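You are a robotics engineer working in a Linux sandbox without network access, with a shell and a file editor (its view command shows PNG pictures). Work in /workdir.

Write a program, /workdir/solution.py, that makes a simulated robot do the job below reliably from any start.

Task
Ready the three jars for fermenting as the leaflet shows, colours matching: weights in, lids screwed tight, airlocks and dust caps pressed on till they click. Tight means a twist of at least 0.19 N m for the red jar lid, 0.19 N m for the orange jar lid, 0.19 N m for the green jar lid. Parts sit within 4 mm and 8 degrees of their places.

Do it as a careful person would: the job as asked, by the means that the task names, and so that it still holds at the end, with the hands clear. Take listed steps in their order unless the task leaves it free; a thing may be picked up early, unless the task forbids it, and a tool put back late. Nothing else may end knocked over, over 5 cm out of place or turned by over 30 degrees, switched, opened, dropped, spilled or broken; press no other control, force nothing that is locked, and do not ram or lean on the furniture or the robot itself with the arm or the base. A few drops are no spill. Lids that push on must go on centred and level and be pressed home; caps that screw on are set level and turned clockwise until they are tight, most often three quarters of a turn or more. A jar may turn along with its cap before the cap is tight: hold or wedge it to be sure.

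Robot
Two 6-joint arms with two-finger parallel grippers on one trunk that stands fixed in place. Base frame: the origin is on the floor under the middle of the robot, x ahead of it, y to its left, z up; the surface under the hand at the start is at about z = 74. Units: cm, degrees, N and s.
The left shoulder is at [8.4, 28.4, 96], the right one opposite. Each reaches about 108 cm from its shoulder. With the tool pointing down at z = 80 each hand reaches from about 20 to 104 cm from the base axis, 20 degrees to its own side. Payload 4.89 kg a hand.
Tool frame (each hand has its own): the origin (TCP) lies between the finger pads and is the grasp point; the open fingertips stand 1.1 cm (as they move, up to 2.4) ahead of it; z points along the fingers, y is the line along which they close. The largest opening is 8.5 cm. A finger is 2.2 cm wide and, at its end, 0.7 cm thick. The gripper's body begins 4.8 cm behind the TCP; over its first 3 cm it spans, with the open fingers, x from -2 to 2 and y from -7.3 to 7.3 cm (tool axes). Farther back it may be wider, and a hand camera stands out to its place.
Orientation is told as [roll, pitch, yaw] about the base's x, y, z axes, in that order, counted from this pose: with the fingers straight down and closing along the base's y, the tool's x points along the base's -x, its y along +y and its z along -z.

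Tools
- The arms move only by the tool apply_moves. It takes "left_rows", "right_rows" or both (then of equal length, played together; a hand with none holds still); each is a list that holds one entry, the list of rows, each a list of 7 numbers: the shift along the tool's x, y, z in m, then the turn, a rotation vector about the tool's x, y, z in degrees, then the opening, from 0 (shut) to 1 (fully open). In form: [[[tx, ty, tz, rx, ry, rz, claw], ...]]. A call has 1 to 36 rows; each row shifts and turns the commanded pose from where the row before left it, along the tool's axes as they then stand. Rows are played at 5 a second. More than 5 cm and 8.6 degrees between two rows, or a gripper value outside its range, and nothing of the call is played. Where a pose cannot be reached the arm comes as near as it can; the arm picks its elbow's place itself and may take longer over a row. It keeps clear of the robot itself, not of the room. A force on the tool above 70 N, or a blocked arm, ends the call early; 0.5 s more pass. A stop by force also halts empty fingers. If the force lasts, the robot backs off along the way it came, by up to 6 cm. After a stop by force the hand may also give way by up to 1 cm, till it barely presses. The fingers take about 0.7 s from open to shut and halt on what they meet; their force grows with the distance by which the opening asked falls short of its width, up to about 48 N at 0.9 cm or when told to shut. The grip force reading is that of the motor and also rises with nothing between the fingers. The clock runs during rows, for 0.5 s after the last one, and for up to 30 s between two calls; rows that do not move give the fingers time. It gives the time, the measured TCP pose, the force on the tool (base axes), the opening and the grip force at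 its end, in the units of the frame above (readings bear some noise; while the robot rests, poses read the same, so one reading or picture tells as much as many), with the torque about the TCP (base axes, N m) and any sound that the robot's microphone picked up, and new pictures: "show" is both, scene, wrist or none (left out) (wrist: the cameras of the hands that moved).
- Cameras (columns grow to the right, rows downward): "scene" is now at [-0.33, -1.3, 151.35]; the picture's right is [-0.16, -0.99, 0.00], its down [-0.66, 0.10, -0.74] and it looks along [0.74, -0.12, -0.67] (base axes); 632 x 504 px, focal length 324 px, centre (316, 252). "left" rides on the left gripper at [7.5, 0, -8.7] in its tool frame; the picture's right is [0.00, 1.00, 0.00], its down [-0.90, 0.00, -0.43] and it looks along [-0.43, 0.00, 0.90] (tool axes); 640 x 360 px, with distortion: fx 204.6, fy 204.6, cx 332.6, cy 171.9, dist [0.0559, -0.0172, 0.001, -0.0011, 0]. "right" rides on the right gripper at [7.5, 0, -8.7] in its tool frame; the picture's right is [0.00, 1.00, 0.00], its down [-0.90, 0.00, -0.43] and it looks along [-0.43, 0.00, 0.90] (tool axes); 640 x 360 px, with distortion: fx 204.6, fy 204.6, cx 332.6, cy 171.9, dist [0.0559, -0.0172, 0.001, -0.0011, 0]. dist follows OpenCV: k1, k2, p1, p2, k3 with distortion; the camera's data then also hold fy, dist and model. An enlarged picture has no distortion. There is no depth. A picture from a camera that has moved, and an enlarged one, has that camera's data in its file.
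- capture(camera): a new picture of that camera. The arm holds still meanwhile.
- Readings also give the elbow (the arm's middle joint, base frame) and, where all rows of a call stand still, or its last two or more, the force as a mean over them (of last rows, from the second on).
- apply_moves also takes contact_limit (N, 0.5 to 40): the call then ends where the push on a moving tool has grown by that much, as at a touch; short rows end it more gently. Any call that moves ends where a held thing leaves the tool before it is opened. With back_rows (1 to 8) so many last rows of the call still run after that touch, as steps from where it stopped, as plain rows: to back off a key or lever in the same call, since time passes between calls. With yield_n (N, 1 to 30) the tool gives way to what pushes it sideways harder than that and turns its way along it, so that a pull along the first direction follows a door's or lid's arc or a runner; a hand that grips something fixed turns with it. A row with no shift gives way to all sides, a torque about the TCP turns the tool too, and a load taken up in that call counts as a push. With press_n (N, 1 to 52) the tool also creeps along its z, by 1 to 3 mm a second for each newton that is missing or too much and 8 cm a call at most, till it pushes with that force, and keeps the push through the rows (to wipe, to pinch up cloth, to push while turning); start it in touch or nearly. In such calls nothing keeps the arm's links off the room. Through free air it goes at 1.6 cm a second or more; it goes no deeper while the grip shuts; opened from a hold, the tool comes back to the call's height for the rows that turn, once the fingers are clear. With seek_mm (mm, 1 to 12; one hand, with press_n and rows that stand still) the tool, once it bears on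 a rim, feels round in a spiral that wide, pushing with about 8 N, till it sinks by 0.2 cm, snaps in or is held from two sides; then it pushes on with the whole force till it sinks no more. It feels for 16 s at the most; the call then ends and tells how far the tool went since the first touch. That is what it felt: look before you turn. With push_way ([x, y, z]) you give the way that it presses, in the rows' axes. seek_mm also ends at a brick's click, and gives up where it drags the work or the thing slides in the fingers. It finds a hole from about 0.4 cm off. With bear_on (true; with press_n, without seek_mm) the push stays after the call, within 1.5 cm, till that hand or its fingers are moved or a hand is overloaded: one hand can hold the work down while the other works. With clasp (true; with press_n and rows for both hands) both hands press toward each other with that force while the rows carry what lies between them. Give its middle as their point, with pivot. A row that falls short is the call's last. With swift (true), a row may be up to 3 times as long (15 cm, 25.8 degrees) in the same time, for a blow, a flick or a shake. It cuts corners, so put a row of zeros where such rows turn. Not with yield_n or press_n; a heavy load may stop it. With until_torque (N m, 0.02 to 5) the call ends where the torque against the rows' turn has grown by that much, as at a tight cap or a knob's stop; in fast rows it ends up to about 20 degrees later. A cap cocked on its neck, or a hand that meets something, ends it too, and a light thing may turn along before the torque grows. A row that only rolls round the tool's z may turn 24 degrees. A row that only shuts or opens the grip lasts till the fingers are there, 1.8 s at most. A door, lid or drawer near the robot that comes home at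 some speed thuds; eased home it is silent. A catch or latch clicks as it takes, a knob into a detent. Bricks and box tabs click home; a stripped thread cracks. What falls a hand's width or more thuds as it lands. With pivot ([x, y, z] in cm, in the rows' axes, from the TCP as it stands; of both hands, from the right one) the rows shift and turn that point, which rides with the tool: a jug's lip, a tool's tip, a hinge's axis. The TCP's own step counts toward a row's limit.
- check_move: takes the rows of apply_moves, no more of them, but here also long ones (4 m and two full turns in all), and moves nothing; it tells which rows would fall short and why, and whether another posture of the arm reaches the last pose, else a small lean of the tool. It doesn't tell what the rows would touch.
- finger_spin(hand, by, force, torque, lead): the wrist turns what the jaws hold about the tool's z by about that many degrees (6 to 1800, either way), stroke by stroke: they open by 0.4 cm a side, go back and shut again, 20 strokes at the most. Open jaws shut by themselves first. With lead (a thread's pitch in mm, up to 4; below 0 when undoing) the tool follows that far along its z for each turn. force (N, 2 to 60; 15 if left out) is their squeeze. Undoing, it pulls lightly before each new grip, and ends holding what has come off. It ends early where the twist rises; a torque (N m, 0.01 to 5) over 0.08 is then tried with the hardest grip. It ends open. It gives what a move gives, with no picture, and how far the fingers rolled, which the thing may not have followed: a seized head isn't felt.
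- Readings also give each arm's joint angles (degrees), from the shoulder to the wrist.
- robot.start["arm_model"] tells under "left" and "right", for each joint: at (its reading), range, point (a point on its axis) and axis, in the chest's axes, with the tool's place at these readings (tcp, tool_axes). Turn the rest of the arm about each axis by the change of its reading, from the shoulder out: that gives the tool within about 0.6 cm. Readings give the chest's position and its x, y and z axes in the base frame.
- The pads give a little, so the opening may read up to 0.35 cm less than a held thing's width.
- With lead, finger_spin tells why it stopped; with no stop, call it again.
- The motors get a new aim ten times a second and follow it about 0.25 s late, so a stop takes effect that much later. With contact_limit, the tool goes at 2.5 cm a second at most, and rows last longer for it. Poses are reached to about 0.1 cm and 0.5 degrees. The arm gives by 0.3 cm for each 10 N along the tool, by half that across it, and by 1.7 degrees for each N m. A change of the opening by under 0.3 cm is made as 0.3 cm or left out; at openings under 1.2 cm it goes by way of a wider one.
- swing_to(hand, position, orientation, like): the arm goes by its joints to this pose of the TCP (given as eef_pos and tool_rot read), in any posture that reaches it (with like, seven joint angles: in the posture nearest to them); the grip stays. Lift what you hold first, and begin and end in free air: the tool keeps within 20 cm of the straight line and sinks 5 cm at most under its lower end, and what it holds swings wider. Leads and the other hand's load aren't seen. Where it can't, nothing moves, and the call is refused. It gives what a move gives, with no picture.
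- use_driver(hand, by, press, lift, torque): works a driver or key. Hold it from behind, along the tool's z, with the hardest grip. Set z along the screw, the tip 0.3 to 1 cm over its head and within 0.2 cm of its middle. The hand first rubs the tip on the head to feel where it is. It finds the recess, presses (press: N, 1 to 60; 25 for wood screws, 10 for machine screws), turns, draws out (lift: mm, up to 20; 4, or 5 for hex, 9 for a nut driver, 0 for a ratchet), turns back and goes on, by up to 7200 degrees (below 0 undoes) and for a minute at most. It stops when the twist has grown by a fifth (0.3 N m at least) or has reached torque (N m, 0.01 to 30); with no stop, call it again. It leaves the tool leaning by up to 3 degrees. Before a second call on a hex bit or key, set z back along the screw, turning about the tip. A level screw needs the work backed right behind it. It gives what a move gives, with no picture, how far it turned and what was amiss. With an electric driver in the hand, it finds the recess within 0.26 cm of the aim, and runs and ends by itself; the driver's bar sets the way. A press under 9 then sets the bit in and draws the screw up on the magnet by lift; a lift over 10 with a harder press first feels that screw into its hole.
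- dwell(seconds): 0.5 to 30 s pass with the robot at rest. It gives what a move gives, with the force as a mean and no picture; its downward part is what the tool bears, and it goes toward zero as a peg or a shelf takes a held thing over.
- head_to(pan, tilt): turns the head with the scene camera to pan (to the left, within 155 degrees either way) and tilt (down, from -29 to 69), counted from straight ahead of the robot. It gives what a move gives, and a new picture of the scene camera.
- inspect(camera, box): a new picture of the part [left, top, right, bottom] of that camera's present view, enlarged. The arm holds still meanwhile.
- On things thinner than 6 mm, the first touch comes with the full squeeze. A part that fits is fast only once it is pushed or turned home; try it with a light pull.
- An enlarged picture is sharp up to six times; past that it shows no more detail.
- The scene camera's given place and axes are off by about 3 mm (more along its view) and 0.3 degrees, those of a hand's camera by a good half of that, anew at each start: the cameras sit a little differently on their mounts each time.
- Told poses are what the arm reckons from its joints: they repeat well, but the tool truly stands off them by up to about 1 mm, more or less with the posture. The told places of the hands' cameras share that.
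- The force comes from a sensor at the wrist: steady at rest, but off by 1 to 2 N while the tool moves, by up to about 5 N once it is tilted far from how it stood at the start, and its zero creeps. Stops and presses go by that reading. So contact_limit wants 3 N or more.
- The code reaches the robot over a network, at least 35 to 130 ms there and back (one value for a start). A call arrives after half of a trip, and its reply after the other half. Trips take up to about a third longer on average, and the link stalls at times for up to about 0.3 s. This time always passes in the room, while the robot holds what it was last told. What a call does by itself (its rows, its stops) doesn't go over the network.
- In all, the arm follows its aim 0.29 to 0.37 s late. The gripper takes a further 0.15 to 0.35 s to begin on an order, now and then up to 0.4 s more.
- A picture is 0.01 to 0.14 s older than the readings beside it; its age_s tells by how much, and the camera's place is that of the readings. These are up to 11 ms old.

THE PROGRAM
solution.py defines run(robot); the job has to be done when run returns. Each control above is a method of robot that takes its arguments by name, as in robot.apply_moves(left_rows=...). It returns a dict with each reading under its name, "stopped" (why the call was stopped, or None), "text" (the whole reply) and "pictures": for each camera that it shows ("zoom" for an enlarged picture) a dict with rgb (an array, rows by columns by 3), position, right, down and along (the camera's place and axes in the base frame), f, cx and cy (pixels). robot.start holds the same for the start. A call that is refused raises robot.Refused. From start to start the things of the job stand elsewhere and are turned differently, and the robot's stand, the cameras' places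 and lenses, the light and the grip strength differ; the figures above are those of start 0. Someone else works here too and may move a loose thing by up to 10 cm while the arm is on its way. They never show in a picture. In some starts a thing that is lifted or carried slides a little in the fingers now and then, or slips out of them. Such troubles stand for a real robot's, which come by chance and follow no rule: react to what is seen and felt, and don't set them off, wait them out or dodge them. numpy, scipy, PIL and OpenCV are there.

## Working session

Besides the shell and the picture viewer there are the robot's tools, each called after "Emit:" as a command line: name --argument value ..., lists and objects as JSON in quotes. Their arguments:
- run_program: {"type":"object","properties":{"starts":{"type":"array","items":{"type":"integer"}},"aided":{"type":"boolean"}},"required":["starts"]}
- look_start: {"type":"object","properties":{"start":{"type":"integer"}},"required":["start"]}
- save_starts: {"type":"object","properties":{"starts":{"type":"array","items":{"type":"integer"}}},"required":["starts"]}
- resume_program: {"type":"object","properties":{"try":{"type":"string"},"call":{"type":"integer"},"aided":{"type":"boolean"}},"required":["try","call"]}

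Start 0 reads:
time_s: 0.0
left_eef_pos: [70.07, 39.78, 99.89]
left_tool_rot: [0.0, 0.0, 0.0]
left_ft_force: [0.0, 0.0, 0.0]
left_moment: [0.0, 0.0, 0.0]
left_width: 8.52
left_grip_force: 0.0
left_joint angles: [-10.1, 21.0, 0.0, 86.1, 107.1, 90.0, -10.1]
left_elbow: [21.11, 44.01, 135.69]
right_eef_pos: [60.54, -24.57, 107.1]
right_tool_rot: [0.0, 0.0, 0.0]
right_ft_force: [0.0, 0.0, 0.0]
right_moment: [0.0, 0.0, 0.0]
right_width: 8.52
right_grip_force: 0.0
right_joint angles: [4.2, 9.5, 0.0, 90.2, 99.7, 90.0, 4.2]
right_elbow: [12.99, -40.79, 137.88]
chest position: [-0.0, 0.0, 96.02]
chest axes: [[1.0, 0.0, 0.0], [0.0, 1.0, 0.0], [0.0, 0.0, 1.0]]
head pan, tilt: [-9.0, 41.9]
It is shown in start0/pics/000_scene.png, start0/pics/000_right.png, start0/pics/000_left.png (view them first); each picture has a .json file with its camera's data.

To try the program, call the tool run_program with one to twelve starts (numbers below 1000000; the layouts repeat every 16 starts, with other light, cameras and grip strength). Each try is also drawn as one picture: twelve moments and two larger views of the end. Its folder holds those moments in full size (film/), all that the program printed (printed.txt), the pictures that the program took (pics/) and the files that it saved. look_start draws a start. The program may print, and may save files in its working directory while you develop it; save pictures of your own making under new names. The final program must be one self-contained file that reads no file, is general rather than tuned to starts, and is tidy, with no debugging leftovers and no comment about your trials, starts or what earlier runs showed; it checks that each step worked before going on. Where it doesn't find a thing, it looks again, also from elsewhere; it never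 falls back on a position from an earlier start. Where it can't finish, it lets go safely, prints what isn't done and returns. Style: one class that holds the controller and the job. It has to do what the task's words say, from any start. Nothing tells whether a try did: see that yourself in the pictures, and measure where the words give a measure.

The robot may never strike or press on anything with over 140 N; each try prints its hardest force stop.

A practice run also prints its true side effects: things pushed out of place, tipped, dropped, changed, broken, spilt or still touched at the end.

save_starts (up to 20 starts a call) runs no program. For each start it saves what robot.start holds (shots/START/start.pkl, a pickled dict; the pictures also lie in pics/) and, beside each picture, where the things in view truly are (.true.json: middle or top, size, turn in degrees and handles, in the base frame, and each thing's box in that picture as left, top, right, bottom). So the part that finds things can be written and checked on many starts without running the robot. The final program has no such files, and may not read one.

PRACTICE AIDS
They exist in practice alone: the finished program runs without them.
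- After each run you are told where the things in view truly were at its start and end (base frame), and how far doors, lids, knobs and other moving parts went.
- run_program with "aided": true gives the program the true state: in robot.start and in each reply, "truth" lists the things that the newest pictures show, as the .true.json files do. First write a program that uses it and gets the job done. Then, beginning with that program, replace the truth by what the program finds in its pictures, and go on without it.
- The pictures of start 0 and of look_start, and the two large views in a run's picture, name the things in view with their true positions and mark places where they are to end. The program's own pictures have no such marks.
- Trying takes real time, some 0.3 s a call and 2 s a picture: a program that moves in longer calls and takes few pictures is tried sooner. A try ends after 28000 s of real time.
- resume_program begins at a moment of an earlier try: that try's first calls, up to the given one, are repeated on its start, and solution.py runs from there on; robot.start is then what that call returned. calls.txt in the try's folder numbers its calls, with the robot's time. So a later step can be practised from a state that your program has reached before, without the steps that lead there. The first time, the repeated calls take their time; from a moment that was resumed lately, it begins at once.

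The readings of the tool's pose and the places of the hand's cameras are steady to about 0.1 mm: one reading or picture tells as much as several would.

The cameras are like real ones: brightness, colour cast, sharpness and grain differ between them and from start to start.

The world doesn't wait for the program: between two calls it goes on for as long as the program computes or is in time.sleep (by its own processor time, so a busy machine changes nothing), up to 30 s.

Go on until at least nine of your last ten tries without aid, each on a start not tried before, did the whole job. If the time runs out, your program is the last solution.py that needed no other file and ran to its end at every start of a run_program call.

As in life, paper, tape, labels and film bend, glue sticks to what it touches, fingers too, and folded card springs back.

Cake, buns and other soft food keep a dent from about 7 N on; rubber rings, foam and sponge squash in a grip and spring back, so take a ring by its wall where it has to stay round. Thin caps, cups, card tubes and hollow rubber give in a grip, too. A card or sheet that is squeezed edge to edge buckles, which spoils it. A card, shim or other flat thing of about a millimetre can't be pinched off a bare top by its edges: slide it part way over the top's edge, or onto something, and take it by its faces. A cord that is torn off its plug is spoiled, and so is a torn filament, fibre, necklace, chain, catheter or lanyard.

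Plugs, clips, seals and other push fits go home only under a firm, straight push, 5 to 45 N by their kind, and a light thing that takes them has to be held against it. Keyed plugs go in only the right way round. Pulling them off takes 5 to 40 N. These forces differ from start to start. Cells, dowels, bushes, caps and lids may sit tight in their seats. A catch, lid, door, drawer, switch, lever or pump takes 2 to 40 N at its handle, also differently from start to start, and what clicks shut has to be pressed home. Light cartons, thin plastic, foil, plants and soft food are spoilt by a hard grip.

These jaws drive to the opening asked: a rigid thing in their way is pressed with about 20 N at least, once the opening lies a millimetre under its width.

```bash
cd /workdir; ls -laR . | head -50; cat start0/pics/*.json; nproc; free -g
```

```text
.:
total 16
drwxr-xr-x  4 agent agent 4096 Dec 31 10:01 .
drwxr-xr-x 22 root  root  4096 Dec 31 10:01 ..
drwxr-xr-x  2 agent agent 4096 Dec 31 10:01 pics
drwxr-xr-x  3 agent agent 4096 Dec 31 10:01 start0

./pics:
total 8
drwxr-xr-x 2 agent agent 4096 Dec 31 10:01 .
drwxr-xr-x 4 agent agent 4096 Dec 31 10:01 ..

./start0:
total 12
drwxr-xr-x 3 agent agent 4096 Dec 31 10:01 .
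drwxr-xr-x 4 agent agent 4096 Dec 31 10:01 ..
drwxr-xr-x 2 agent agent 4096 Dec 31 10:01 pics

./start0/pics:
total 1120
drwxr-xr-x 2 agent agent   4096 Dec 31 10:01 .
drwxr-xr-x 3 agent agent   4096 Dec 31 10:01 ..
-rw-r--r-- 1 agent agent    273 Jan  1  1970 000_left.json
-rw-r--r-- 1 agent agent 322987 Jan  1  1970 000_left.png
-rw-r--r-- 1 agent agent    270 Jan  1  1970 000_right.json
-rw-r--r-- 1 agent agent 346394 Jan  1  1970 000_right.png
-rw-r--r-- 1 agent agent    195 Jan  1  1970 000_scene.json
-rw-r--r-- 1 agent agent 450824 Jan  1  1970 000_scene.png
{"position": [62.45, 39.77, 108.63], "right": [-0.0002, 1.0, -0.0005], "down": [0.9031, 0.0004, 0.4294], "along": [0.4294, -0.0004, -0.9031], "f": 204.6, "cx": 332.6, "cy": 171.9, "fy": 204.6, "dist": [0.0559, -0.0172, 0.001, -0.0011, 0], "model": "radial", "age_s": 0.017}{"position": [53.03, -24.55, 115.81], "right": [0.0008, 1.0, -0.0003], "down": [0.9028, -0.0006, 0.43], "along": [0.43, -0.0007, -0.9028], "f": 204.6, "cx": 332.6, "cy": 171.9, "fy": 204.6, "dist": [0.0559, -0.0172, 0.001, -0.0011, 0], "model": "radial", "age_s": 0.015}{"position": [-0.33, -1.3, 151.35], "right": [-0.1557, -0.9878, 0.0], "down": [-0.6591, 0.1039, -0.7449], "along": [0.7358, -0.116, -0.6672], "f": 324.3, "cx": 316.0, "cy": 252.0, "age_s": 0.028}2
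               total        used        free      shared  buff/cache   available
Mem:               3           0           3           0           0           3
Swap:              0           0           0
```

View /workdir/start0/pics/000_scene.png

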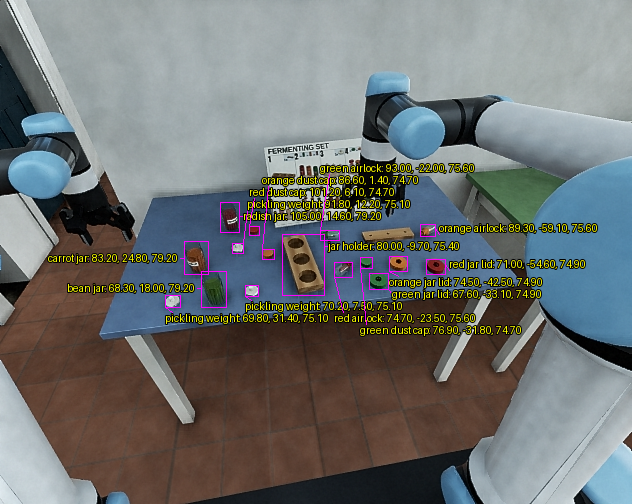

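View /workdir/start0/pics/000_right.png

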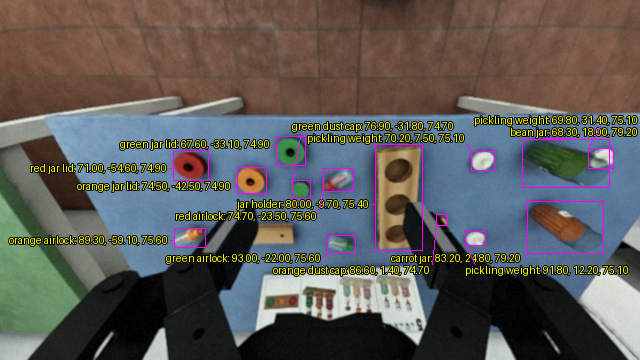

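View /workdir/start0/pics/000_left.png

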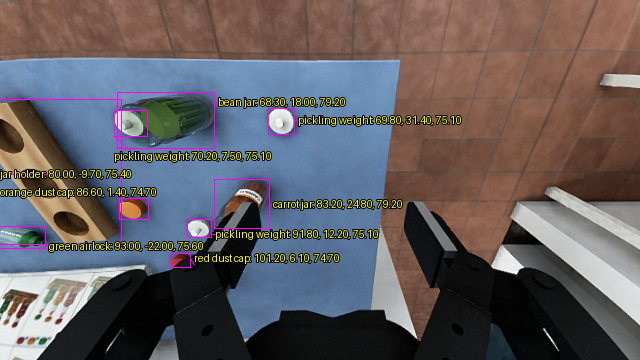

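Emit:
save_starts --starts '[0,1,2,3,4,5,6,7,8,9,10,11,12,13,14,15]'

```text
shots/0: start.pkl, pics/000_scene.true.json, pics/000_right.true.json, pics/000_left.true.json
shots/1: start.pkl, pics/000_scene.true.json, pics/000_right.true.json, pics/000_left.true.json
shots/2: start.pkl, pics/000_scene.true.json, pics/000_right.true.json, pics/000_left.true.json
shots/3: start.pkl, pics/000_scene.true.json, pics/000_right.true.json, pics/000_left.true.json
shots/4: start.pkl, pics/000_scene.true.json, pics/000_right.true.json, pics/000_left.true.json
shots/5: start.pkl, pics/000_scene.true.json, pics/000_right.true.json, pics/000_left.true.json
shots/6: start.pkl, pics/000_scene.true.json, pics/000_right.true.json, pics/000_left.true.json
shots/7: start.pkl, pics/000_scene.true.json, pics/000_right.true.json, pics/000_left.true.json
shots/8: start.pkl, pics/000_scene.true.json, pics/000_right.true.json, pics/000_left.true.json
shots/9: start.pkl, pics/000_scene.true.json, pics/000_right.true.json, pics/000_left.true.json
shots/10: start.pkl, pics/000_scene.true.json, pics/000_right.true.json, pics/000_left.true.json
shots/11: start.pkl, pics/000_scene.true.json, pics/000_right.true.json, pics/000_left.true.json
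shots/12: start.pkl, pics/000_scene.true.json, pics/000_right.true.json, pics/000_left.true.json
shots/13: start.pkl, pics/000_scene.true.json, pics/000_right.true.json, pics/000_left.true.json
shots/14: start.pkl, pics/000_scene.true.json, pics/000_right.true.json, pics/000_left.true.json
shots/15: start.pkl, pics/000_scene.true.json, pics/000_right.true.json, pics/000_left.true.json
```

```bash
cd /workdir; ls -R shots | head -40; cat shots/0/pics/*scene*.true.json
```

```text
shots:
0
1
10
11
12
13
14
15
2
3
4
5
6
7
8
9

shots/0:
pics
start.pkl

shots/0/pics:
000_left.json
000_left.png
000_left.true.json
000_right.json
000_right.png
000_right.true.json
000_scene.json
000_scene.png
000_scene.true.json

shots/1:
pics
start.pkl

shots/1/pics:
000_left.json
000_left.png
{"time_s": 0.0, "things": [{"name": "jar holder", "centre": [80.0, -9.7, 75.4], "size": [26.0, 8.4, 2.8], "yaw": 6.0, "tilt": 0, "foot_top_z": [74.0, 76.8], "box": [282, 234, 324, 295]}, {"name": "radish jar", "centre": [105.0, 14.6, 79.2], "size": [5.5, 5.5, 10.5], "yaw": -58.0, "tilt": 0, "foot_top_z": [74.0, 84.5], "box": [220, 202, 239, 232]}, {"name": "pickling weight", "centre": [70.2, 7.5, 75.1], "size": [4.1, 4.1, 2.2], "yaw": -159.0, "tilt": 0, "foot_top_z": [74.0, 76.2], "box": [245, 285, 258, 296]}, {"name": "carrot jar", "centre": [83.2, 24.8, 79.2], "size": [5.5, 5.5, 10.5], "yaw": -118.0, "tilt": 0, "foot_top_z": [74.0, 84.5], "box": [184, 241, 208, 274]}, {"name": "pickling weight", "centre": [91.8, 12.2, 75.1], "size": [4.1, 4.1, 2.2], "yaw": -121.0, "tilt": 0, "foot_top_z": [74.0, 76.2], "box": [232, 243, 243, 253]}, {"name": "bean jar", "centre": [68.3, 18.0, 79.2], "size": [5.5, 5.5, 10.5], "yaw": 80.0, "tilt": 0, "foot_top_z": [74.0, 84.5], "box": [201, 271, 226, 307]}, {"name": "pickling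 weight", "centre": [69.8, 31.4, 75.1], "size": [4.1, 4.1, 2.2], "yaw": -76.0, "tilt": 0, "foot_top_z": [74.0, 76.2], "box": [165, 295, 180, 307]}, {"name": "red jar lid", "centre": [71.0, -54.6, 74.9], "size": [5.8, 5.8, 1.9], "yaw": 180.0, "tilt": 0, "foot_top_z": [74.0, 75.9], "box": [426, 259, 445, 274]}, {"name": "red airlock", "centre": [74.7, -23.5, 75.6], "size": [3.2, 3.2, 6.9], "yaw": 126.0, "tilt": 90, "foot_top_z": [74.0, 77.2], "box": [334, 262, 352, 277]}, {"name": "red dust cap", "centre": [101.2, 6.1, 74.7], "size": [3.9, 3.9, 1.4], "yaw": -79.0, "tilt": 0, "foot_top_z": [74.0, 75.4], "box": [249, 226, 259, 235]}, {"name": "orange jar lid", "centre": [74.5, -42.5, 74.9], "size": [5.8, 5.8, 1.9], "yaw": -17.0, "tilt": 0, "foot_top_z": [74.0, 75.9], "box": [389, 256, 407, 271]}, {"name": "orange airlock", "centre": [89.3, -59.1, 75.6], "size": [3.2, 3.2, 6.9], "yaw": -64.0, "tilt": 90, "foot_top_z": [74.0, 77.2], "box": [420, 224, 435, 236]}, {"name": "orange dust cap", "centre": [86.6, 1.4, 74.7], "size": [3.9, 3.9, 1.4], "yaw": 50.0, "tilt": 0, "foot_top_z": [74.0, 75.4], "box": [262, 249, 274, 259]}, {"name": "green jar lid", "centre": [67.6, -33.1, 74.9], "size": [5.8, 5.8, 1.9], "yaw": 126.0, "tilt": 0, "foot_top_z": [74.0, 75.9], "box": [369, 273, 388, 289]}, {"name": "green airlock", "centre": [93.0, -22.0, 75.6], "size": [3.2, 3.2, 6.9], "yaw": -109.0, "tilt": 90, "foot_top_z": [74.0, 77.2], "box": [320, 230, 339, 240]}, {"name": "green dust cap", "centre": [76.9, -31.8, 74.7], "size": [3.9, 3.9, 1.4], "yaw": -9.0, "tilt": 0, "foot_top_z": [74.0, 75.4], "box": [360, 257, 372, 268]}]}
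```

```bash
cd /workdir; python3 -c "
import pickle, json
d=pickle.load(open('shots/0/start.pkl','rb'))
for k,v in d.items():
    if k=='pictures':
        for c,p in v.items(): print(c,{a:(b if a!='rgb' else b.shape) for a,b in p.items()})
    else: print(k,':',v)
for s in range(16):
    d=pickle.load(open(f'shots/{s}/start.pkl','rb'))
    print('---',s,d['left_eef_pos'],d['right_eef_pos'],d.get('head pan, tilt'), d['pictures']['scene']['position'], d['pictures']['scene']['f'], d['pictures']['left']['f'], d['pictures']['left']['dist'])
    t=json.load(open(f'shots/{s}/pics/000_scene.true.json'))
    for x in t['things']: print('  ',x['name'],x['centre'],x['size'],x['yaw'],x['tilt'],x['foot_top_z'],{k:v for k,v in x.items() if k not in ('name','centre','size','yaw','tilt','foot_top_z','box')} or '')
" | head -170; python3 -c "import cv2,scipy,numpy,sys;print(cv2.__version__,scipy.__version__,numpy.__version__,sys.version)"; pip list 2>/dev/null
```

```text
stopped : None
text : time_s: 0.0
left_eef_pos: [70.07, 39.78, 99.89]
left_tool_rot: [0.0, 0.0, 0.0]
left_ft_force: [0.0, 0.0, 0.0]
left_moment: [0.0, 0.0, 0.0]
left_width: 8.52
left_grip_force: 0.0
left_joint angles: [-10.1, 21.0, 0.0, 86.1, 107.1, 90.0, -10.1]
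left_elbow: [21.11, 44.01, 135.69]
right_eef_pos: [60.54, -24.57, 107.1]
right_tool_rot: [0.0, 0.0, 0.0]
right_ft_force: [0.0, 0.0, 0.0]
right_moment: [0.0, 0.0, 0.0]
right_width: 8.52
right_grip_force: 0.0
right_joint angles: [4.2, 9.5, 0.0, 90.2, 99.7, 90.0, 4.2]
right_elbow: [12.99, -40.79, 137.88]
chest position: [-0.0, 0.0, 96.02]
chest axes: [[1.0, 0.0, 0.0], [0.0, 1.0, 0.0], [0.0, 0.0, 1.0]]
head pan, tilt: [-9.0, 41.9]
time_s : 0.0
left_eef_pos : [70.07, 39.78, 99.89]
left_tool_rot : [0.0, 0.0, 0.0]
left_ft_force : [0.0, 0.0, 0.0]
left_moment : [0.0, 0.0, 0.0]
left_width : 8.52
left_grip_force : 0.0
left_joint angles : [-10.1, 21.0, 0.0, 86.1, 107.1, 90.0, -10.1]
left_elbow : [21.11, 44.01, 135.69]
right_eef_pos : [60.54, -24.57, 107.1]
right_tool_rot : [0.0, 0.0, 0.0]
right_ft_force : [0.0, 0.0, 0.0]
right_moment : [0.0, 0.0, 0.0]
right_width : 8.52
right_grip_force : 0.0
right_joint angles : [4.2, 9.5, 0.0, 90.2, 99.7, 90.0, 4.2]
right_elbow : [12.99, -40.79, 137.88]
chest position : [-0.0, 0.0, 96.02]
chest axes : [[1.0, 0.0, 0.0], [0.0, 1.0, 0.0], [0.0, 0.0, 1.0]]
head pan, tilt : [-9.0, 41.9]
scene {'position': array([ -0.33,  -1.3 , 151.35]), 'right': array([-0.1557, -0.9878,  0.    ]), 'down': array([-0.6591,  0.1039, -0.7449]), 'along': array([ 0.7358, -0.116 , -0.6672]), 'f': 324.3, 'cx': 316.0, 'cy': 252.0, 'age_s': 0.028, 'rgb': (504, 632, 3)}
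right {'position': array([ 53.03, -24.55, 115.81]), 'right': array([ 8.e-04,  1.e+00, -3.e-04]), 'down': array([ 9.028e-01, -6.000e-04,  4.300e-01]), 'along': array([ 4.300e-01, -7.000e-04, -9.028e-01]), 'f': 204.6, 'cx': 332.6, 'cy': 171.9, 'fy': 204.6, 'dist': array([ 0.0559, -0.0172,  0.001 , -0.0011,  0.    ]), 'model': 'radial', 'age_s': 0.015, 'rgb': (360, 640, 3)}
left {'position': array([ 62.45,  39.77, 108.63]), 'right': array([-2.e-04,  1.e+00, -5.e-04]), 'down': array([9.031e-01, 4.000e-04, 4.294e-01]), 'along': array([ 4.294e-01, -4.000e-04, -9.031e-01]), 'f': 204.6, 'cx': 332.6, 'cy': 171.9, 'fy': 204.6, 'dist': array([ 0.0559, -0.0172,  0.001 , -0.0011,  0.    ]), 'model': 'radial', 'age_s': 0.017, 'rgb': (360, 640, 3)}
arm_model : {'left': {'at': [-10.1, 21.02, 0.0, 86.14, 107.13, 89.97, -10.1], 'range': [[-170.0, 170.0], [-95.0, 112.0], [0.0, 0.0], [2.0, 164.0], [-66.0, 273.0], [-170.0, 170.0], [-175.0, 175.0]], 'point': [[6.0, 42.0, 0.0], [8.42, 28.41, 0.0], [8.42, 28.41, 0.0], [21.13, 43.98, 39.67], [58.01, 50.55, 28.11], [60.23, 38.05, 28.11], [70.07, 39.8, 18.1]], 'axis': [[0.0, 0.0, -1.0], [-0.1754, 0.9845, 0.0], [0.0, 0.0, 0.0], [-0.1754, 0.9845, 0.0], [0.1754, -0.9845, 0.0], [0.9845, 0.1754, -0.0004], [0.0003, 0.0005, 1.0]], 'slides': [False, False, False, False, False, False, False], 'tcp': [70.07, 39.79, 3.9], 'tool_axes': [[-1.0, 0.0, 0.0003], [0.0, 1.0, -0.0005], [-0.0003, -0.0005, -1.0]]}, 'right': {'at': [4.2, 9.53, 0.0, 90.17, 99.73, 90.03, 4.24], 'range': [[-170.0, 170.0], [-95.0, 112.0], [0.0, 0.0], [2.0, 164.0], [-66.0, 273.0], [-170.0, 170.0], [-175.0, 175.0]], 'point': [[6.0, -42.0, 0.0], [4.99, -28.24, 0.0], [4.99, -28.24, 0.0], [12.96, -40.79, 41.91], [51.5, -37.96, 35.31], [50.57, -25.29, 35.31], [60.55, -24.57, 25.31]], 'axis': [[0.0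, 0.0, 1.0], [-0.0732, 0.9973, 0.0], [0.0, 0.0, 0.0], [-0.0732, 0.9973, 0.0], [0.0732, -0.9973, 0.0], [-0.9973, -0.0732, -0.0004], [0.0005, -0.0005, -1.0]], 'slides': [False, False, False, False, False, False, False], 'tcp': [60.56, -24.57, 11.11], 'tool_axes': [[-1.0, 0.0008, -0.0005], [0.0008, 1.0, -0.0005], [0.0005, -0.0005, -1.0]]}}
--- 0 [70.07, 39.78, 99.89] [60.54, -24.57, 107.1] [-9.0, 41.9] [ -0.33  -1.3  151.35] 324.3 204.6 [ 0.0559 -0.0172  0.001  -0.0011  0.    ]
   jar holder [80.0, -9.7, 75.4] [26.0, 8.4, 2.8] 6.0 0 [74.0, 76.8] 
   radish jar [105.0, 14.6, 79.2] [5.5, 5.5, 10.5] -58.0 0 [74.0, 84.5] 
   pickling weight [70.2, 7.5, 75.1] [4.1, 4.1, 2.2] -159.0 0 [74.0, 76.2] 
   carrot jar [83.2, 24.8, 79.2] [5.5, 5.5, 10.5] -118.0 0 [74.0, 84.5] 
   pickling weight [91.8, 12.2, 75.1] [4.1, 4.1, 2.2] -121.0 0 [74.0, 76.2] 
   bean jar [68.3, 18.0, 79.2] [5.5, 5.5, 10.5] 80.0 0 [74.0, 84.5] 
   pickling weight [69.8, 31.4, 75.1] [4.1, 4.1, 2.2] -76.0 0 [74.0, 76.2] 
   red jar lid [71.0, -54.6, 74.9] [5.8, 5.8, 1.9] 180.0 0 [74.0, 75.9] 
   red airlock [74.7, -23.5, 75.6] [3.2, 3.2, 6.9] 126.0 90 [74.0, 77.2] 
   red dust cap [101.2, 6.1, 74.7] [3.9, 3.9, 1.4] -79.0 0 [74.0, 75.4] 
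   orange jar lid [74.5, -42.5, 74.9] [5.8, 5.8, 1.9] -17.0 0 [74.0, 75.9] 
   orange airlock [89.3, -59.1, 75.6] [3.2, 3.2, 6.9] -64.0 90 [74.0, 77.2] 
   orange dust cap [86.6, 1.4, 74.7] [3.9, 3.9, 1.4] 50.0 0 [74.0, 75.4] 
   green jar lid [67.6, -33.1, 74.9] [5.8, 5.8, 1.9] 126.0 0 [74.0, 75.9] 
   green airlock [93.0, -22.0, 75.6] [3.2, 3.2, 6.9] -109.0 90 [74.0, 77.2] 
   green dust cap [76.9, -31.8, 74.7] [3.9, 3.9, 1.4] -9.0 0 [74.0, 75.4] 
--- 1 [62.89, 23.22, 107.39] [56.7, -25.9, 100.21] [-2.3, 36.1] [ 1.3000e-01 -3.4000e-01  1.5222e+02] 316.6 204.6 [ 0.0559 -0.0172  0.001  -0.0011  0.    ]
   jar holder [86.8, -10.7, 75.4] [26.0, 8.4, 2.8] -92.0 0 [74.0, 76.8] 
   radish jar [74.9, 28.3, 79.2] [5.5, 5.5, 10.5] -21.0 0 [74.0, 84.5] 
   pickling weight [80.8, 11.6, 75.1] [4.1, 4.1, 2.2] 167.0 0 [74.0, 76.2] 
   carrot jar [84.2, 41.2, 79.2] [5.5, 5.5, 10.5] 0.0 0 [74.0, 84.5] 
   pickling weight [98.1, -1.8, 75.1] [4.1, 4.1, 2.2] 79.0 0 [74.0, 76.2] 
   bean jar [75.5, -9.7, 79.2] [5.5, 5.5, 10.5] -163.0 0 [74.0, 84.5] 
   pickling weight [98.2, 6.0, 75.1] [4.1, 4.1, 2.2] -2.0 0 [74.0, 76.2] 
   red jar lid [98.5, -39.7, 74.9] [5.8, 5.8, 1.9] -157.0 0 [74.0, 75.9] 
   red airlock [73.8, -33.0, 75.6] [3.2, 3.2, 6.9] -70.0 90 [74.0, 77.2] 
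   red dust cap [71.6, -1.2, 74.7] [3.9, 3.9, 1.4] -143.0 0 [74.0, 75.4] 
   orange jar lid [99.2, -11.6, 74.9] [5.8, 5.8, 1.9] -67.0 0 [74.0, 75.9] 
   orange airlock [82.3, -54.2, 75.6] [3.2, 3.2, 6.9] -179.0 90 [74.0, 77.2] 
   orange dust cap [82.8, -37.1, 74.7] [3.9, 3.9, 1.4] 63.0 0 [74.0, 75.4] 
   green jar lid [68.2, -21.5, 74.9] [5.8, 5.8, 1.9] -41.0 0 [74.0, 75.9] 
   green airlock [75.5, -56.8, 75.6] [3.2, 3.2, 6.9] -73.0 90 [74.0, 77.2] 
   green dust cap [78.4, 1.4, 74.7] [3.9, 3.9, 1.4] -169.0 0 [74.0, 75.4] 
--- 2 [60.6, 24.73, 108.6] [52.39, -19.78, 108.84] [-2.6, 43.8] [ -0.38  -0.37 151.07] 258.6 204.6 [ 0.0559 -0.0172  0.001  -0.0011  0.    ]
   jar holder [86.0, -11.0, 75.4] [26.0, 8.4, 2.8] -88.0 0 [74.0, 76.8] 
   radish jar [90.5, 37.1, 79.2] [5.5, 5.5, 10.5] -107.0 0 [74.0, 84.5] 
   pickling weight [95.7, 9.6, 75.1] [4.1, 4.1, 2.2] 44.0 0 [74.0, 76.2] 
   carrot jar [93.0, 20.3, 79.2] [5.5, 5.5, 10.5] -133.0 0 [74.0, 84.5] 
   pickling weight [69.1, 13.1, 75.1] [4.1, 4.1, 2.2] -27.0 0 [74.0, 76.2] 
   bean jar [83.6, 21.4, 79.2] [5.5, 5.5, 10.5] 116.0 0 [74.0, 84.5] 
   pickling weight [71.3, 24.0, 75.1] [4.1, 4.1, 2.2] 47.0 0 [74.0, 76.2] 
   red jar lid [67.5, -45.0, 74.9] [5.8, 5.8, 1.9] 40.0 0 [74.0, 75.9] 
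   red airlock [95.4, -7.1, 75.6] [3.2, 3.2, 6.9] -121.0 90 [74.0, 77.2] 
   red dust cap [65.6, -14.2, 74.7] [3.9, 3.9, 1.4] 175.0 0 [74.0, 75.4] 
   orange jar lid [80.8, -32.0, 74.9] [5.8, 5.8, 1.9] -115.0 0 [74.0, 75.9] 
   orange airlock [71.8, -36.0, 75.6] [3.2, 3.2, 6.9] -179.0 90 [74.0, 77.2] 
   orange dust cap [73.2, -11.3, 74.7] [3.9, 3.9, 1.4] -173.0 0 [74.0, 75.4] 
   green jar lid [86.4, -54.8, 74.9] [5.8, 5.8, 1.9] -68.0 0 [74.0, 75.9] 
   green airlock [99.9, -45.3, 75.6] [3.2, 3.2, 6.9] 156.0 90 [74.0, 77.2] 
   green dust cap [76.2, 4.0, 74.7] [3.9, 3.9, 1.4] 131.0 0 [74.0, 75.4] 
--- 3 [55.08, 10.57, 103.76] [49.7, -33.72, 98.91] [-12.5, 43.8] [ -0.57  -1.78 151.07] 298.7 204.6 [ 0.0559 -0.0172  0.001  -0.0011  0.    ]
   jar holder [86.7, -19.6, 75.4] [26.0, 8.4, 2.8] -85.0 0 [74.0, 76.8] 
   radish jar [105.6, 12.5, 79.2] [5.5, 5.5, 10.5] 159.0 0 [74.0, 84.5] 
   pickling weight [65.1, -23.8, 75.1] [4.1, 4.1, 2.2] 93.0 0 [74.0, 76.2] 
   carrot jar [89.8, 22.4, 79.2] [5.5, 5.5, 10.5] -71.0 0 [74.0, 84.5] 
   pickling weight [63.8, -10.2, 75.1] [4.1, 4.1, 2.2] -179.0 0 [74.0, 76.2] 
   bean jar [74.2, -20.7, 79.2] [5.5, 5.5, 10.5] -44.0 0 [74.0, 84.5] 
   pickling weight [82.5, 7.7, 75.1] [4.1, 4.1, 2.2] -165.0 0 [74.0, 76.2] 
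   red jar lid [82.0, -55.8, 74.9] [5.8, 5.8, 1.9] -15.0 0 [74.0, 75.9] 
   red airlock [73.2, -64.8, 75.6] [3.2, 3.2, 6.9] -25.0 90 [74.0, 77.2] 
   red dust cap [75.5, 11.4, 74.7] [3.9, 3.9, 1.4] -94.0 0 [74.0, 75.4] 
   orange jar lid [95.6, -68.3, 74.9] [5.8, 5.8, 1.9] -22.0 0 [74.0, 75.9] 
   orange airlock [80.6, -30.6, 75.6] [3.2, 3.2, 6.9] -121.0 90 [74.0, 77.2] 
   orange dust cap [78.1, -36.7, 74.7] [3.9, 3.9, 1.4] -1.0 0 [74.0, 75.4] 
   green jar lid [98.1, -40.4, 74.9] [5.8, 5.8, 1.9] -171.0 0 [74.0, 75.9] 
   green airlock [97.5, -27.8, 75.6] [3.2, 3.2, 6.9] -78.0 90 [74.0, 77.2] 
   green dust cap [65.8, -36.7, 74.7] [3.9, 3.9, 1.4] 157.0 0 [74.0, 75.4] 
--- 4 [53.63, 16.07, 108.32] [60.62, -33.23, 103.14] [-5.6, 43.6] [ -0.4   -0.8  151.11] 306.4 204.6 [ 0.0559 -0.0172  0.001  -0.0011  0.    ]
   jar holder [87.8, -12.9, 75.4] [26.0, 8.4, 2.8] 102.0 0 [74.0, 76.8] 
   radish jar [87.0, 10.5, 79.2] [5.5, 5.5, 10.5] 140.0 0 [74.0, 84.5] 
   pickling weight [70.2, -11.0, 75.1] [4.1, 4.1, 2.2] -144.0 0 [74.0, 76.2] 
   carrot jar [93.6, 33.5, 79.2] [5.5, 5.5, 10.5] 8.0 0 [74.0, 84.5] 
   pickling weight [68.1, 2.1, 75.1] [4.1, 4.1, 2.2] 22.0 0 [74.0, 76.2] 
   bean jar [77.8, 30.1, 79.2] [5.5, 5.5, 10.5] 74.0 0 [74.0, 84.5] 
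   pickling weight [69.1, 20.9, 75.1] [4.1, 4.1, 2.2] -96.0 0 [74.0, 76.2] 
   red jar lid [71.4, -48.3, 74.9] [5.8, 5.8, 1.9] 122.0 0 [74.0, 75.9] 
   red airlock [99.3, -41.7, 75.6] [3.2, 3.2, 6.9] -133.0 90 [74.0, 77.2] 
   red dust cap [70.4, -17.9, 74.7] [3.9, 3.9, 1.4] 167.0 0 [74.0, 75.4] 
   orange jar lid [70.2, -35.2, 74.9] [5.8, 5.8, 1.9] -35.0 0 [74.0, 75.9] 
   orange airlock [91.9, -58.2, 75.6] [3.2, 3.2, 6.9] 145.0 90 [74.0, 77.2] 
   orange dust cap [66.9, -27.1, 74.7] [3.9, 3.9, 1.4] -88.0 0 [74.0, 75.4] 
   green jar lid [82.5, -54.1, 74.9] [5.8, 5.8, 1.9] 102.0 0 [74.0, 75.9] 
   green airlock [96.6, -49.6, 75.6] [3.2, 3.2, 6.9] -14.0 90 [74.0, 77.2] 
   green dust cap [81.3, -35.0, 74.7] [3.9, 3.9, 1.4] 2.0 0 [74.0, 75.4] 
--- 5 [53.59, 16.61, 108.15] [53.7, -38.13, 101.1] [-3.1, 42.9] [ -0.32  -0.44 151.2 ] 322.4 204.6 [ 0.0559 -0.0172  0.001  -0.0011  0.    ]
   jar holder [86.3, -16.3, 75.4] [26.0, 8.4, 2.8] -89.0 0 [74.0, 76.8] 
   radish jar [70.2, -10.4, 79.2] [5.5, 5.5, 10.5] -38.0 0 [74.0, 84.5] 
   pickling weight [97.6, -2.9, 75.1] [4.1, 4.1, 2.2] 13.0 0 [74.0, 76.2] 
   carrot jar [69.2, 3.6, 79.2] [5.5, 5.5, 10.5] -105.0 0 [74.0, 84.5] 
   pickling weight [82.8, 11.2, 75.1] [4.1, 4.1, 2.2] -138.0 0 [74.0, 76.2] 
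   bean jar [75.6, 23.7, 79.2] [5.5, 5.5, 10.5] -176.0 0 [74.0, 84.5] 
   pickling weight [91.6, 25.7, 75.1] [4.1, 4.1, 2.2] 135.0 0 [74.0, 76.2] 
   red jar lid [97.8, -39.9, 74.9] [5.8, 5.8, 1.9] 64.0 0 [74.0, 75.9] 
   red airlock [76.6, -52.8, 75.6] [3.2, 3.2, 6.9] 147.0 90 [74.0, 77.2] 
   red dust cap [73.7, -21.5, 74.7] [3.9, 3.9, 1.4] 29.0 0 [74.0, 75.4] 
   orange jar lid [68.0, -44.0, 74.9] [5.8, 5.8, 1.9] -42.0 0 [74.0, 75.9] 
   orange airlock [99.4, -49.8, 75.6] [3.2, 3.2, 6.9] 115.0 90 [74.0, 77.2] 
   orange dust cap [66.4, -21.1, 74.7] [3.9, 3.9, 1.4] 39.0 0 [74.0, 75.4] 
   green jar lid [82.0, -39.2, 74.9] [5.8, 5.8, 1.9] -94.0 0 [74.0, 75.9] 
   green airlock [71.9, -30.3, 75.6] [3.2, 3.2, 6.9] -78.0 90 [74.0, 77.2] 
   green dust cap [95.8, -27.6, 74.7] [3.9, 3.9, 1.4] 158.0 0 [74.0, 75.4] 
--- 6 [66.33, 26.67, 98.89] [54.6, -12.97, 105.85] [-2.2, 36.8] [ 1.0000e-01 -3.2000e-01  1.5211e+02] 314.3 204.6 [ 0.0559 -0.0172  0.001  -0.0011  0.    ]
   jar holder [91.6, -5.1, 75.4] [26.0, 8.4, 2.8] -92.0 0 [74.0, 76.8] 
   radish jar [94.7, 28.4, 79.2] [5.5, 5.5, 10.5] -12.0 0 [74.0, 84.5] 
   pickling weight [81.4, 20.3, 75.1] [4.1, 4.1, 2.2] -7.0 0 [74.0, 76.2] 
   carrot jar [94.0, 18.5, 79.2] [5.5, 5.5, 10.5] -9.0 0 [74.0, 84.5] 
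   pickling weight [67.7, 38.0, 75.1] [4.1, 4.1, 2.2] -167.0 0 [74.0, 76.2] 
   bean jar [76.6, 12.7, 79.2] [5.5, 5.5, 10.5] 144.0 0 [74.0, 84.5] 
   pickling weight [73.0, 27.5, 75.1] [4.1, 4.1, 2.2] 41.0 0 [74.0, 76.2] 
   red jar lid [77.6, -10.7, 74.9] [5.8, 5.8, 1.9] 152.0 0 [74.0, 75.9] 
   red airlock [82.3, -35.5, 75.6] [3.2, 3.2, 6.9] 95.0 90 [74.0, 77.2] 
   red dust cap [86.3, 13.5, 74.7] [3.9, 3.9, 1.4] 138.0 0 [74.0, 75.4] 
   orange jar lid [74.2, -39.0, 74.9] [5.8, 5.8, 1.9] -105.0 0 [74.0, 75.9] 
   orange airlock [74.3, -50.9, 75.6] [3.2, 3.2, 6.9] 156.0 90 [74.0, 77.2] 
   orange dust cap [70.1, -1.5, 74.7] [3.9, 3.9, 1.4] 96.0 0 [74.0, 75.4] 
   green jar lid [83.5, -51.1, 74.9] [5.8, 5.8, 1.9] 95.0 0 [74.0, 75.9] 
   green airlock [96.9, -37.8, 75.6] [3.2, 3.2, 6.9] 73.0 90 [74.0, 77.2] 
   green dust cap [82.6, -1.5, 74.7] [3.9, 3.9, 1.4] -90.0 0 [74.0, 75.4] 
--- 7 [49.78, 25.78, 107.7] [52.5, -19.57, 109.01] [-2.9, 42.7] [ -0.3   -0.42 151.23] 247.1 204.6 [ 0.0559 -0.0172  0.001  -0.0011  0.    ]
   jar holder [90.2, -7.0, 75.4] [26.0, 8.4, 2.8] 89.0 0 [74.0, 76.8] 
   radish jar [87.1, 44.3, 79.2] [5.5, 5.5, 10.5] 86.0 0 [74.0, 84.5] 
   pickling weight [79.4, -8.9, 75.1] [4.1, 4.1, 2.2] -88.0 0 [74.0, 76.2] 
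   carrot jar [76.7, 22.7, 79.2] [5.5, 5.5, 10.5] 179.0 0 [74.0, 84.5] 
   pickling weight [77.3, -1.5, 75.1] [4.1, 4.1, 2.2] 7.0 0 [74.0, 76.2] 
4.12.0 1.16.1 2.3.5 3.13.15 (main, Aug  5 2026, 12:25:43) [GCC 15.3.0]Traceback (most recent call last):
  File "<string>", line 12, in <module>
    for x in t['things']: print('  ',x['name'],x['centre'],x['size'],x['yaw'],x['tilt'],x['foot_top_z'],{k:v for k,v in x.items() if k not in ('name','centre','size','yaw','tilt','foot_top_z','box')} or '')
                          ~~~~~^^^^^^^^^^^^^^^^^^^^^^^^^^^^^^^^^^^^^^^^^^^^^^^^^^^^^^^^^^^^^^^^^^^^^^^^^^^^^^^^^^^^^^^^^^^^^^^^^^^^^^^^^^^^^^^^^^^^^^^^^^^^^^^^^^^^^^^^^^^^^^^^^^^^^^^^^^^^^^^^^^^^^^^^^^^^^^^
BrokenPipeError: [Errno 32] Broken pipe
```

```bash
cd /workdir; mkdir -p v; python3 -c "
from PIL import Image
for k in range(4):
    M=Image.new('RGB',(1264,1008))
    for i in range(4):
        im=Image.open(f'shots/{k*4+i}/pics/000_scene.png'); M.paste(im,((i%2)*632,(i//2)*504))
    M.save(f'v/m{k}.png')
"
```

```text
(no output)
```

View /workdir/v/m0.png

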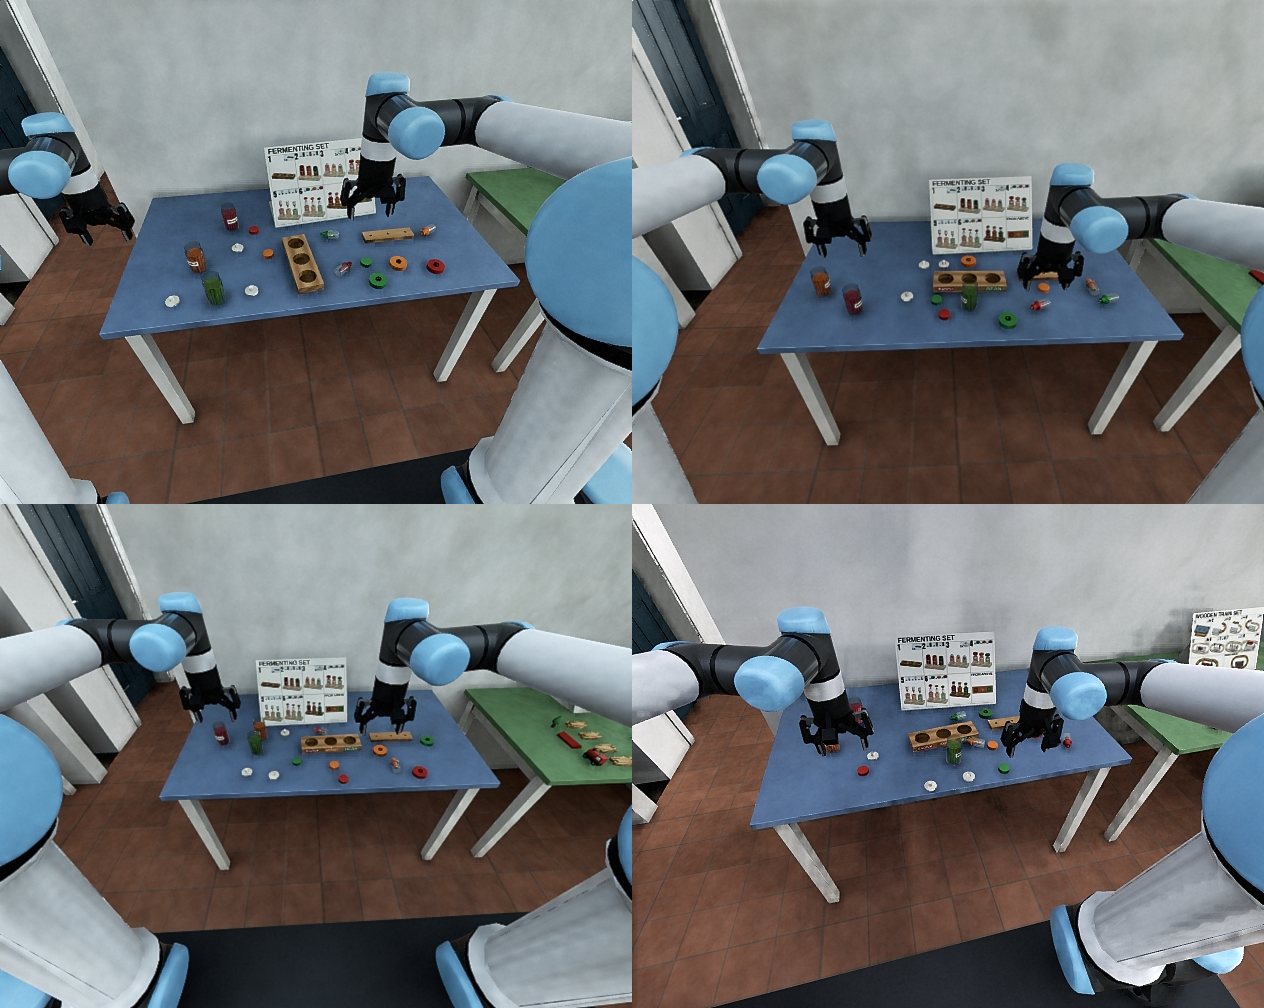

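```bash
cd /workdir; cat > solution.py <<'E'
import numpy as np
def run(robot):
    r=robot.inspect(camera='scene',box=[292,170,408,260])
    print(r['text']); print({k:(v if k!='rgb' else v.shape) for k,v in r['pictures']['zoom'].items()})
    for b in ([295,180,352,222],[348,180,405,222],[295,214,352,256],[348,214,405,256],[290,250,390,320],[170,255,250,320],[390,270,490,330]):
        robot.inspect(camera='scene',box=b)
    print([m for m in dir(robot) if not m.startswith('_')])
E
```

```text
(no output)
```

Emit:
run_program --starts '[1]'

```text
start 1: the program ran to its end; ended at 1 s after 8 calls; force stops 0; side effects: none; picture: runs/002_start1/film.png
truly, at the start (base frame, cm): jar holder middle [86.8, -10.7, 75.4], turned -92.0 degrees; radish jar middle [74.9, 28.3, 79.2], turned -21.0 degrees; pickling weight middle [80.8, 11.6, 75.1], turned 167.0 degrees; carrot jar middle [84.2, 41.2, 79.2], turned 0.0 degrees; pickling weight middle [98.1, -1.8, 75.1], turned 79.0 degrees; bean jar middle [75.5, -9.7, 79.2], turned -163.0 degrees; pickling weight middle [98.2, 6.0, 75.1], turned -2.0 degrees; red jar lid middle [98.5, -39.7, 74.9], turned -157.0 degrees; red airlock middle [73.8, -33.0, 75.6], turned -70.0 degrees; red dust cap middle [71.6, -1.2, 74.7], turned -143.0 degrees; orange jar lid middle [99.2, -11.6, 74.9], turned -67.0 degrees; orange airlock middle [82.3, -54.2, 75.6], turned -179.0 degrees; orange dust cap middle [82.8, -37.1, 74.7], turned 63.0 degrees; green jar lid middle [68.2, -21.5, 74.9], turned -41.0 degrees; green airlock middle [75.5, -56.8, 75.6], turned -73.0 degrees; green dust cap middle [78.4, 1.4, 74.7], turned -169.0 degrees
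truly, at the end (base frame, cm): jar holder middle [86.8, -10.7, 75.4], turned -92.0 degrees; radish jar middle [74.9, 28.3, 79.2], turned -21.0 degrees; pickling weight middle [80.8, 11.6, 75.1], turned 167.0 degrees; carrot jar middle [84.2, 41.2, 79.2], turned 0.0 degrees; pickling weight middle [98.1, -1.8, 75.1], turned 79.0 degrees; bean jar middle [75.5, -9.7, 79.2], turned -163.0 degrees; pickling weight middle [98.2, 6.0, 75.1], turned -2.0 degrees; red jar lid middle [98.5, -39.7, 74.9], turned -157.0 degrees; red airlock middle [73.8, -33.0, 75.6], turned -70.0 degrees; red dust cap middle [71.6, -1.2, 74.7], turned -143.0 degrees; orange jar lid middle [99.2, -11.6, 74.9], turned -67.0 degrees; orange airlock middle [82.3, -54.2, 75.6], turned -179.0 degrees; orange dust cap middle [82.8, -37.1, 74.7], turned 63.0 degrees; green jar lid middle [68.2, -21.5, 74.9], turned -41.0 degrees; green airlock middle [75.5, -56.8, 75.6], turned -73.0 degrees; green dust cap middle [78.4, 1.4, 74.7], turned -169.0 degrees
5.45 times; it has an f, cx and cy of its own
{'position': array([ 1.4000e-01, -3.4000e-01,  1.5222e+02]), 'right': array([-0.0394, -0.9992,  0.    ]), 'down': array([-0.5884,  0.0232, -0.8083]), 'along': array([ 0.8076, -0.0318, -0.5888]), 'f': 1724.8, 'cx': 130.8, 'cy': 453.6, 'age_s': 0.128, 'rgb': (504, 632, 3)}
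['Refused', 'start']
```

```bash
cd /workdir; ls -R runs | head -60; cat runs/002_start1/printed.txt runs/002_start1/calls.txt; cat > mont.py <<'E'
import sys
from PIL import Image
out=sys.argv[1]; cols=int(sys.argv[2]); sc=float(sys.argv[3]); fs=sys.argv[4:]
ims=[Image.open(f).convert('RGB') for f in fs]
ims=[i.resize((int(i.width*sc),int(i.height*sc)),Image.LANCZOS) if sc!=1 else i for i in ims]
w=max(i.width for i in ims); h=max(i.height for i in ims)
M=Image.new('RGB',(w*cols,h*((len(ims)+cols-1)//cols)))
from PIL import ImageDraw
for k,i in enumerate(ims):
    M.paste(i,((k%cols)*w,(k//cols)*h)); ImageDraw.Draw(M).text(((k%cols)*w+2,(k//cols)*h+2),fs[k].split('/')[-1],fill=(255,255,0))
M.save(out)
E
python3 mont.py v/a.png 2 1 $(ls runs/002_start1/pics/*zoom*.png | sed -n 2,5p);python3 mont.py v/b.png 2 1 $(ls runs/002_start1/pics/*zoom*.png | sed -n '1p;6,8p')
```

```text
runs:
002_start1

runs/002_start1:
calls.txt
film
film.png
pics
printed.txt
solution.py

runs/002_start1/film:
00_0s.png
01_0s.png
02_0s.png
03_0s.png
04_0s.png
05_0s.png
06_1s.png
07_1s.png
08_1s.png
09_1s.png
10_1s.png
11_1s.png

runs/002_start1/pics:
000_left.json
000_left.png
000_right.json
000_right.png
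000_scene.json
000_scene.png
001_zoom.json
001_zoom.png
002_zoom.json
002_zoom.png
003_zoom.json
003_zoom.png
004_zoom.json
004_zoom.png
005_zoom.json
005_zoom.png
006_zoom.json
006_zoom.png
007_zoom.json
007_zoom.png
008_zoom.json
008_zoom.png
5.45 times; it has an f, cx and cy of its own
{'position': array([ 1.4000e-01, -3.4000e-01,  1.5222e+02]), 'right': array([-0.0394, -0.9992,  0.    ]), 'down': array([-0.5884,  0.0232, -0.8083]), 'along': array([ 0.8076, -0.0318, -0.5888]), 'f': 1724.8, 'cx': 130.8, 'cy': 453.6, 'age_s': 0.128, 'rgb': (504, 632, 3)}
['Refused', 'start']
1 0.0 s inspect
2 0.1 s inspect
3 0.1 s inspect
4 0.2 s inspect
5 0.2 s inspect
6 0.4 s inspect
7 0.5 s inspect
8 0.5 s inspect
```

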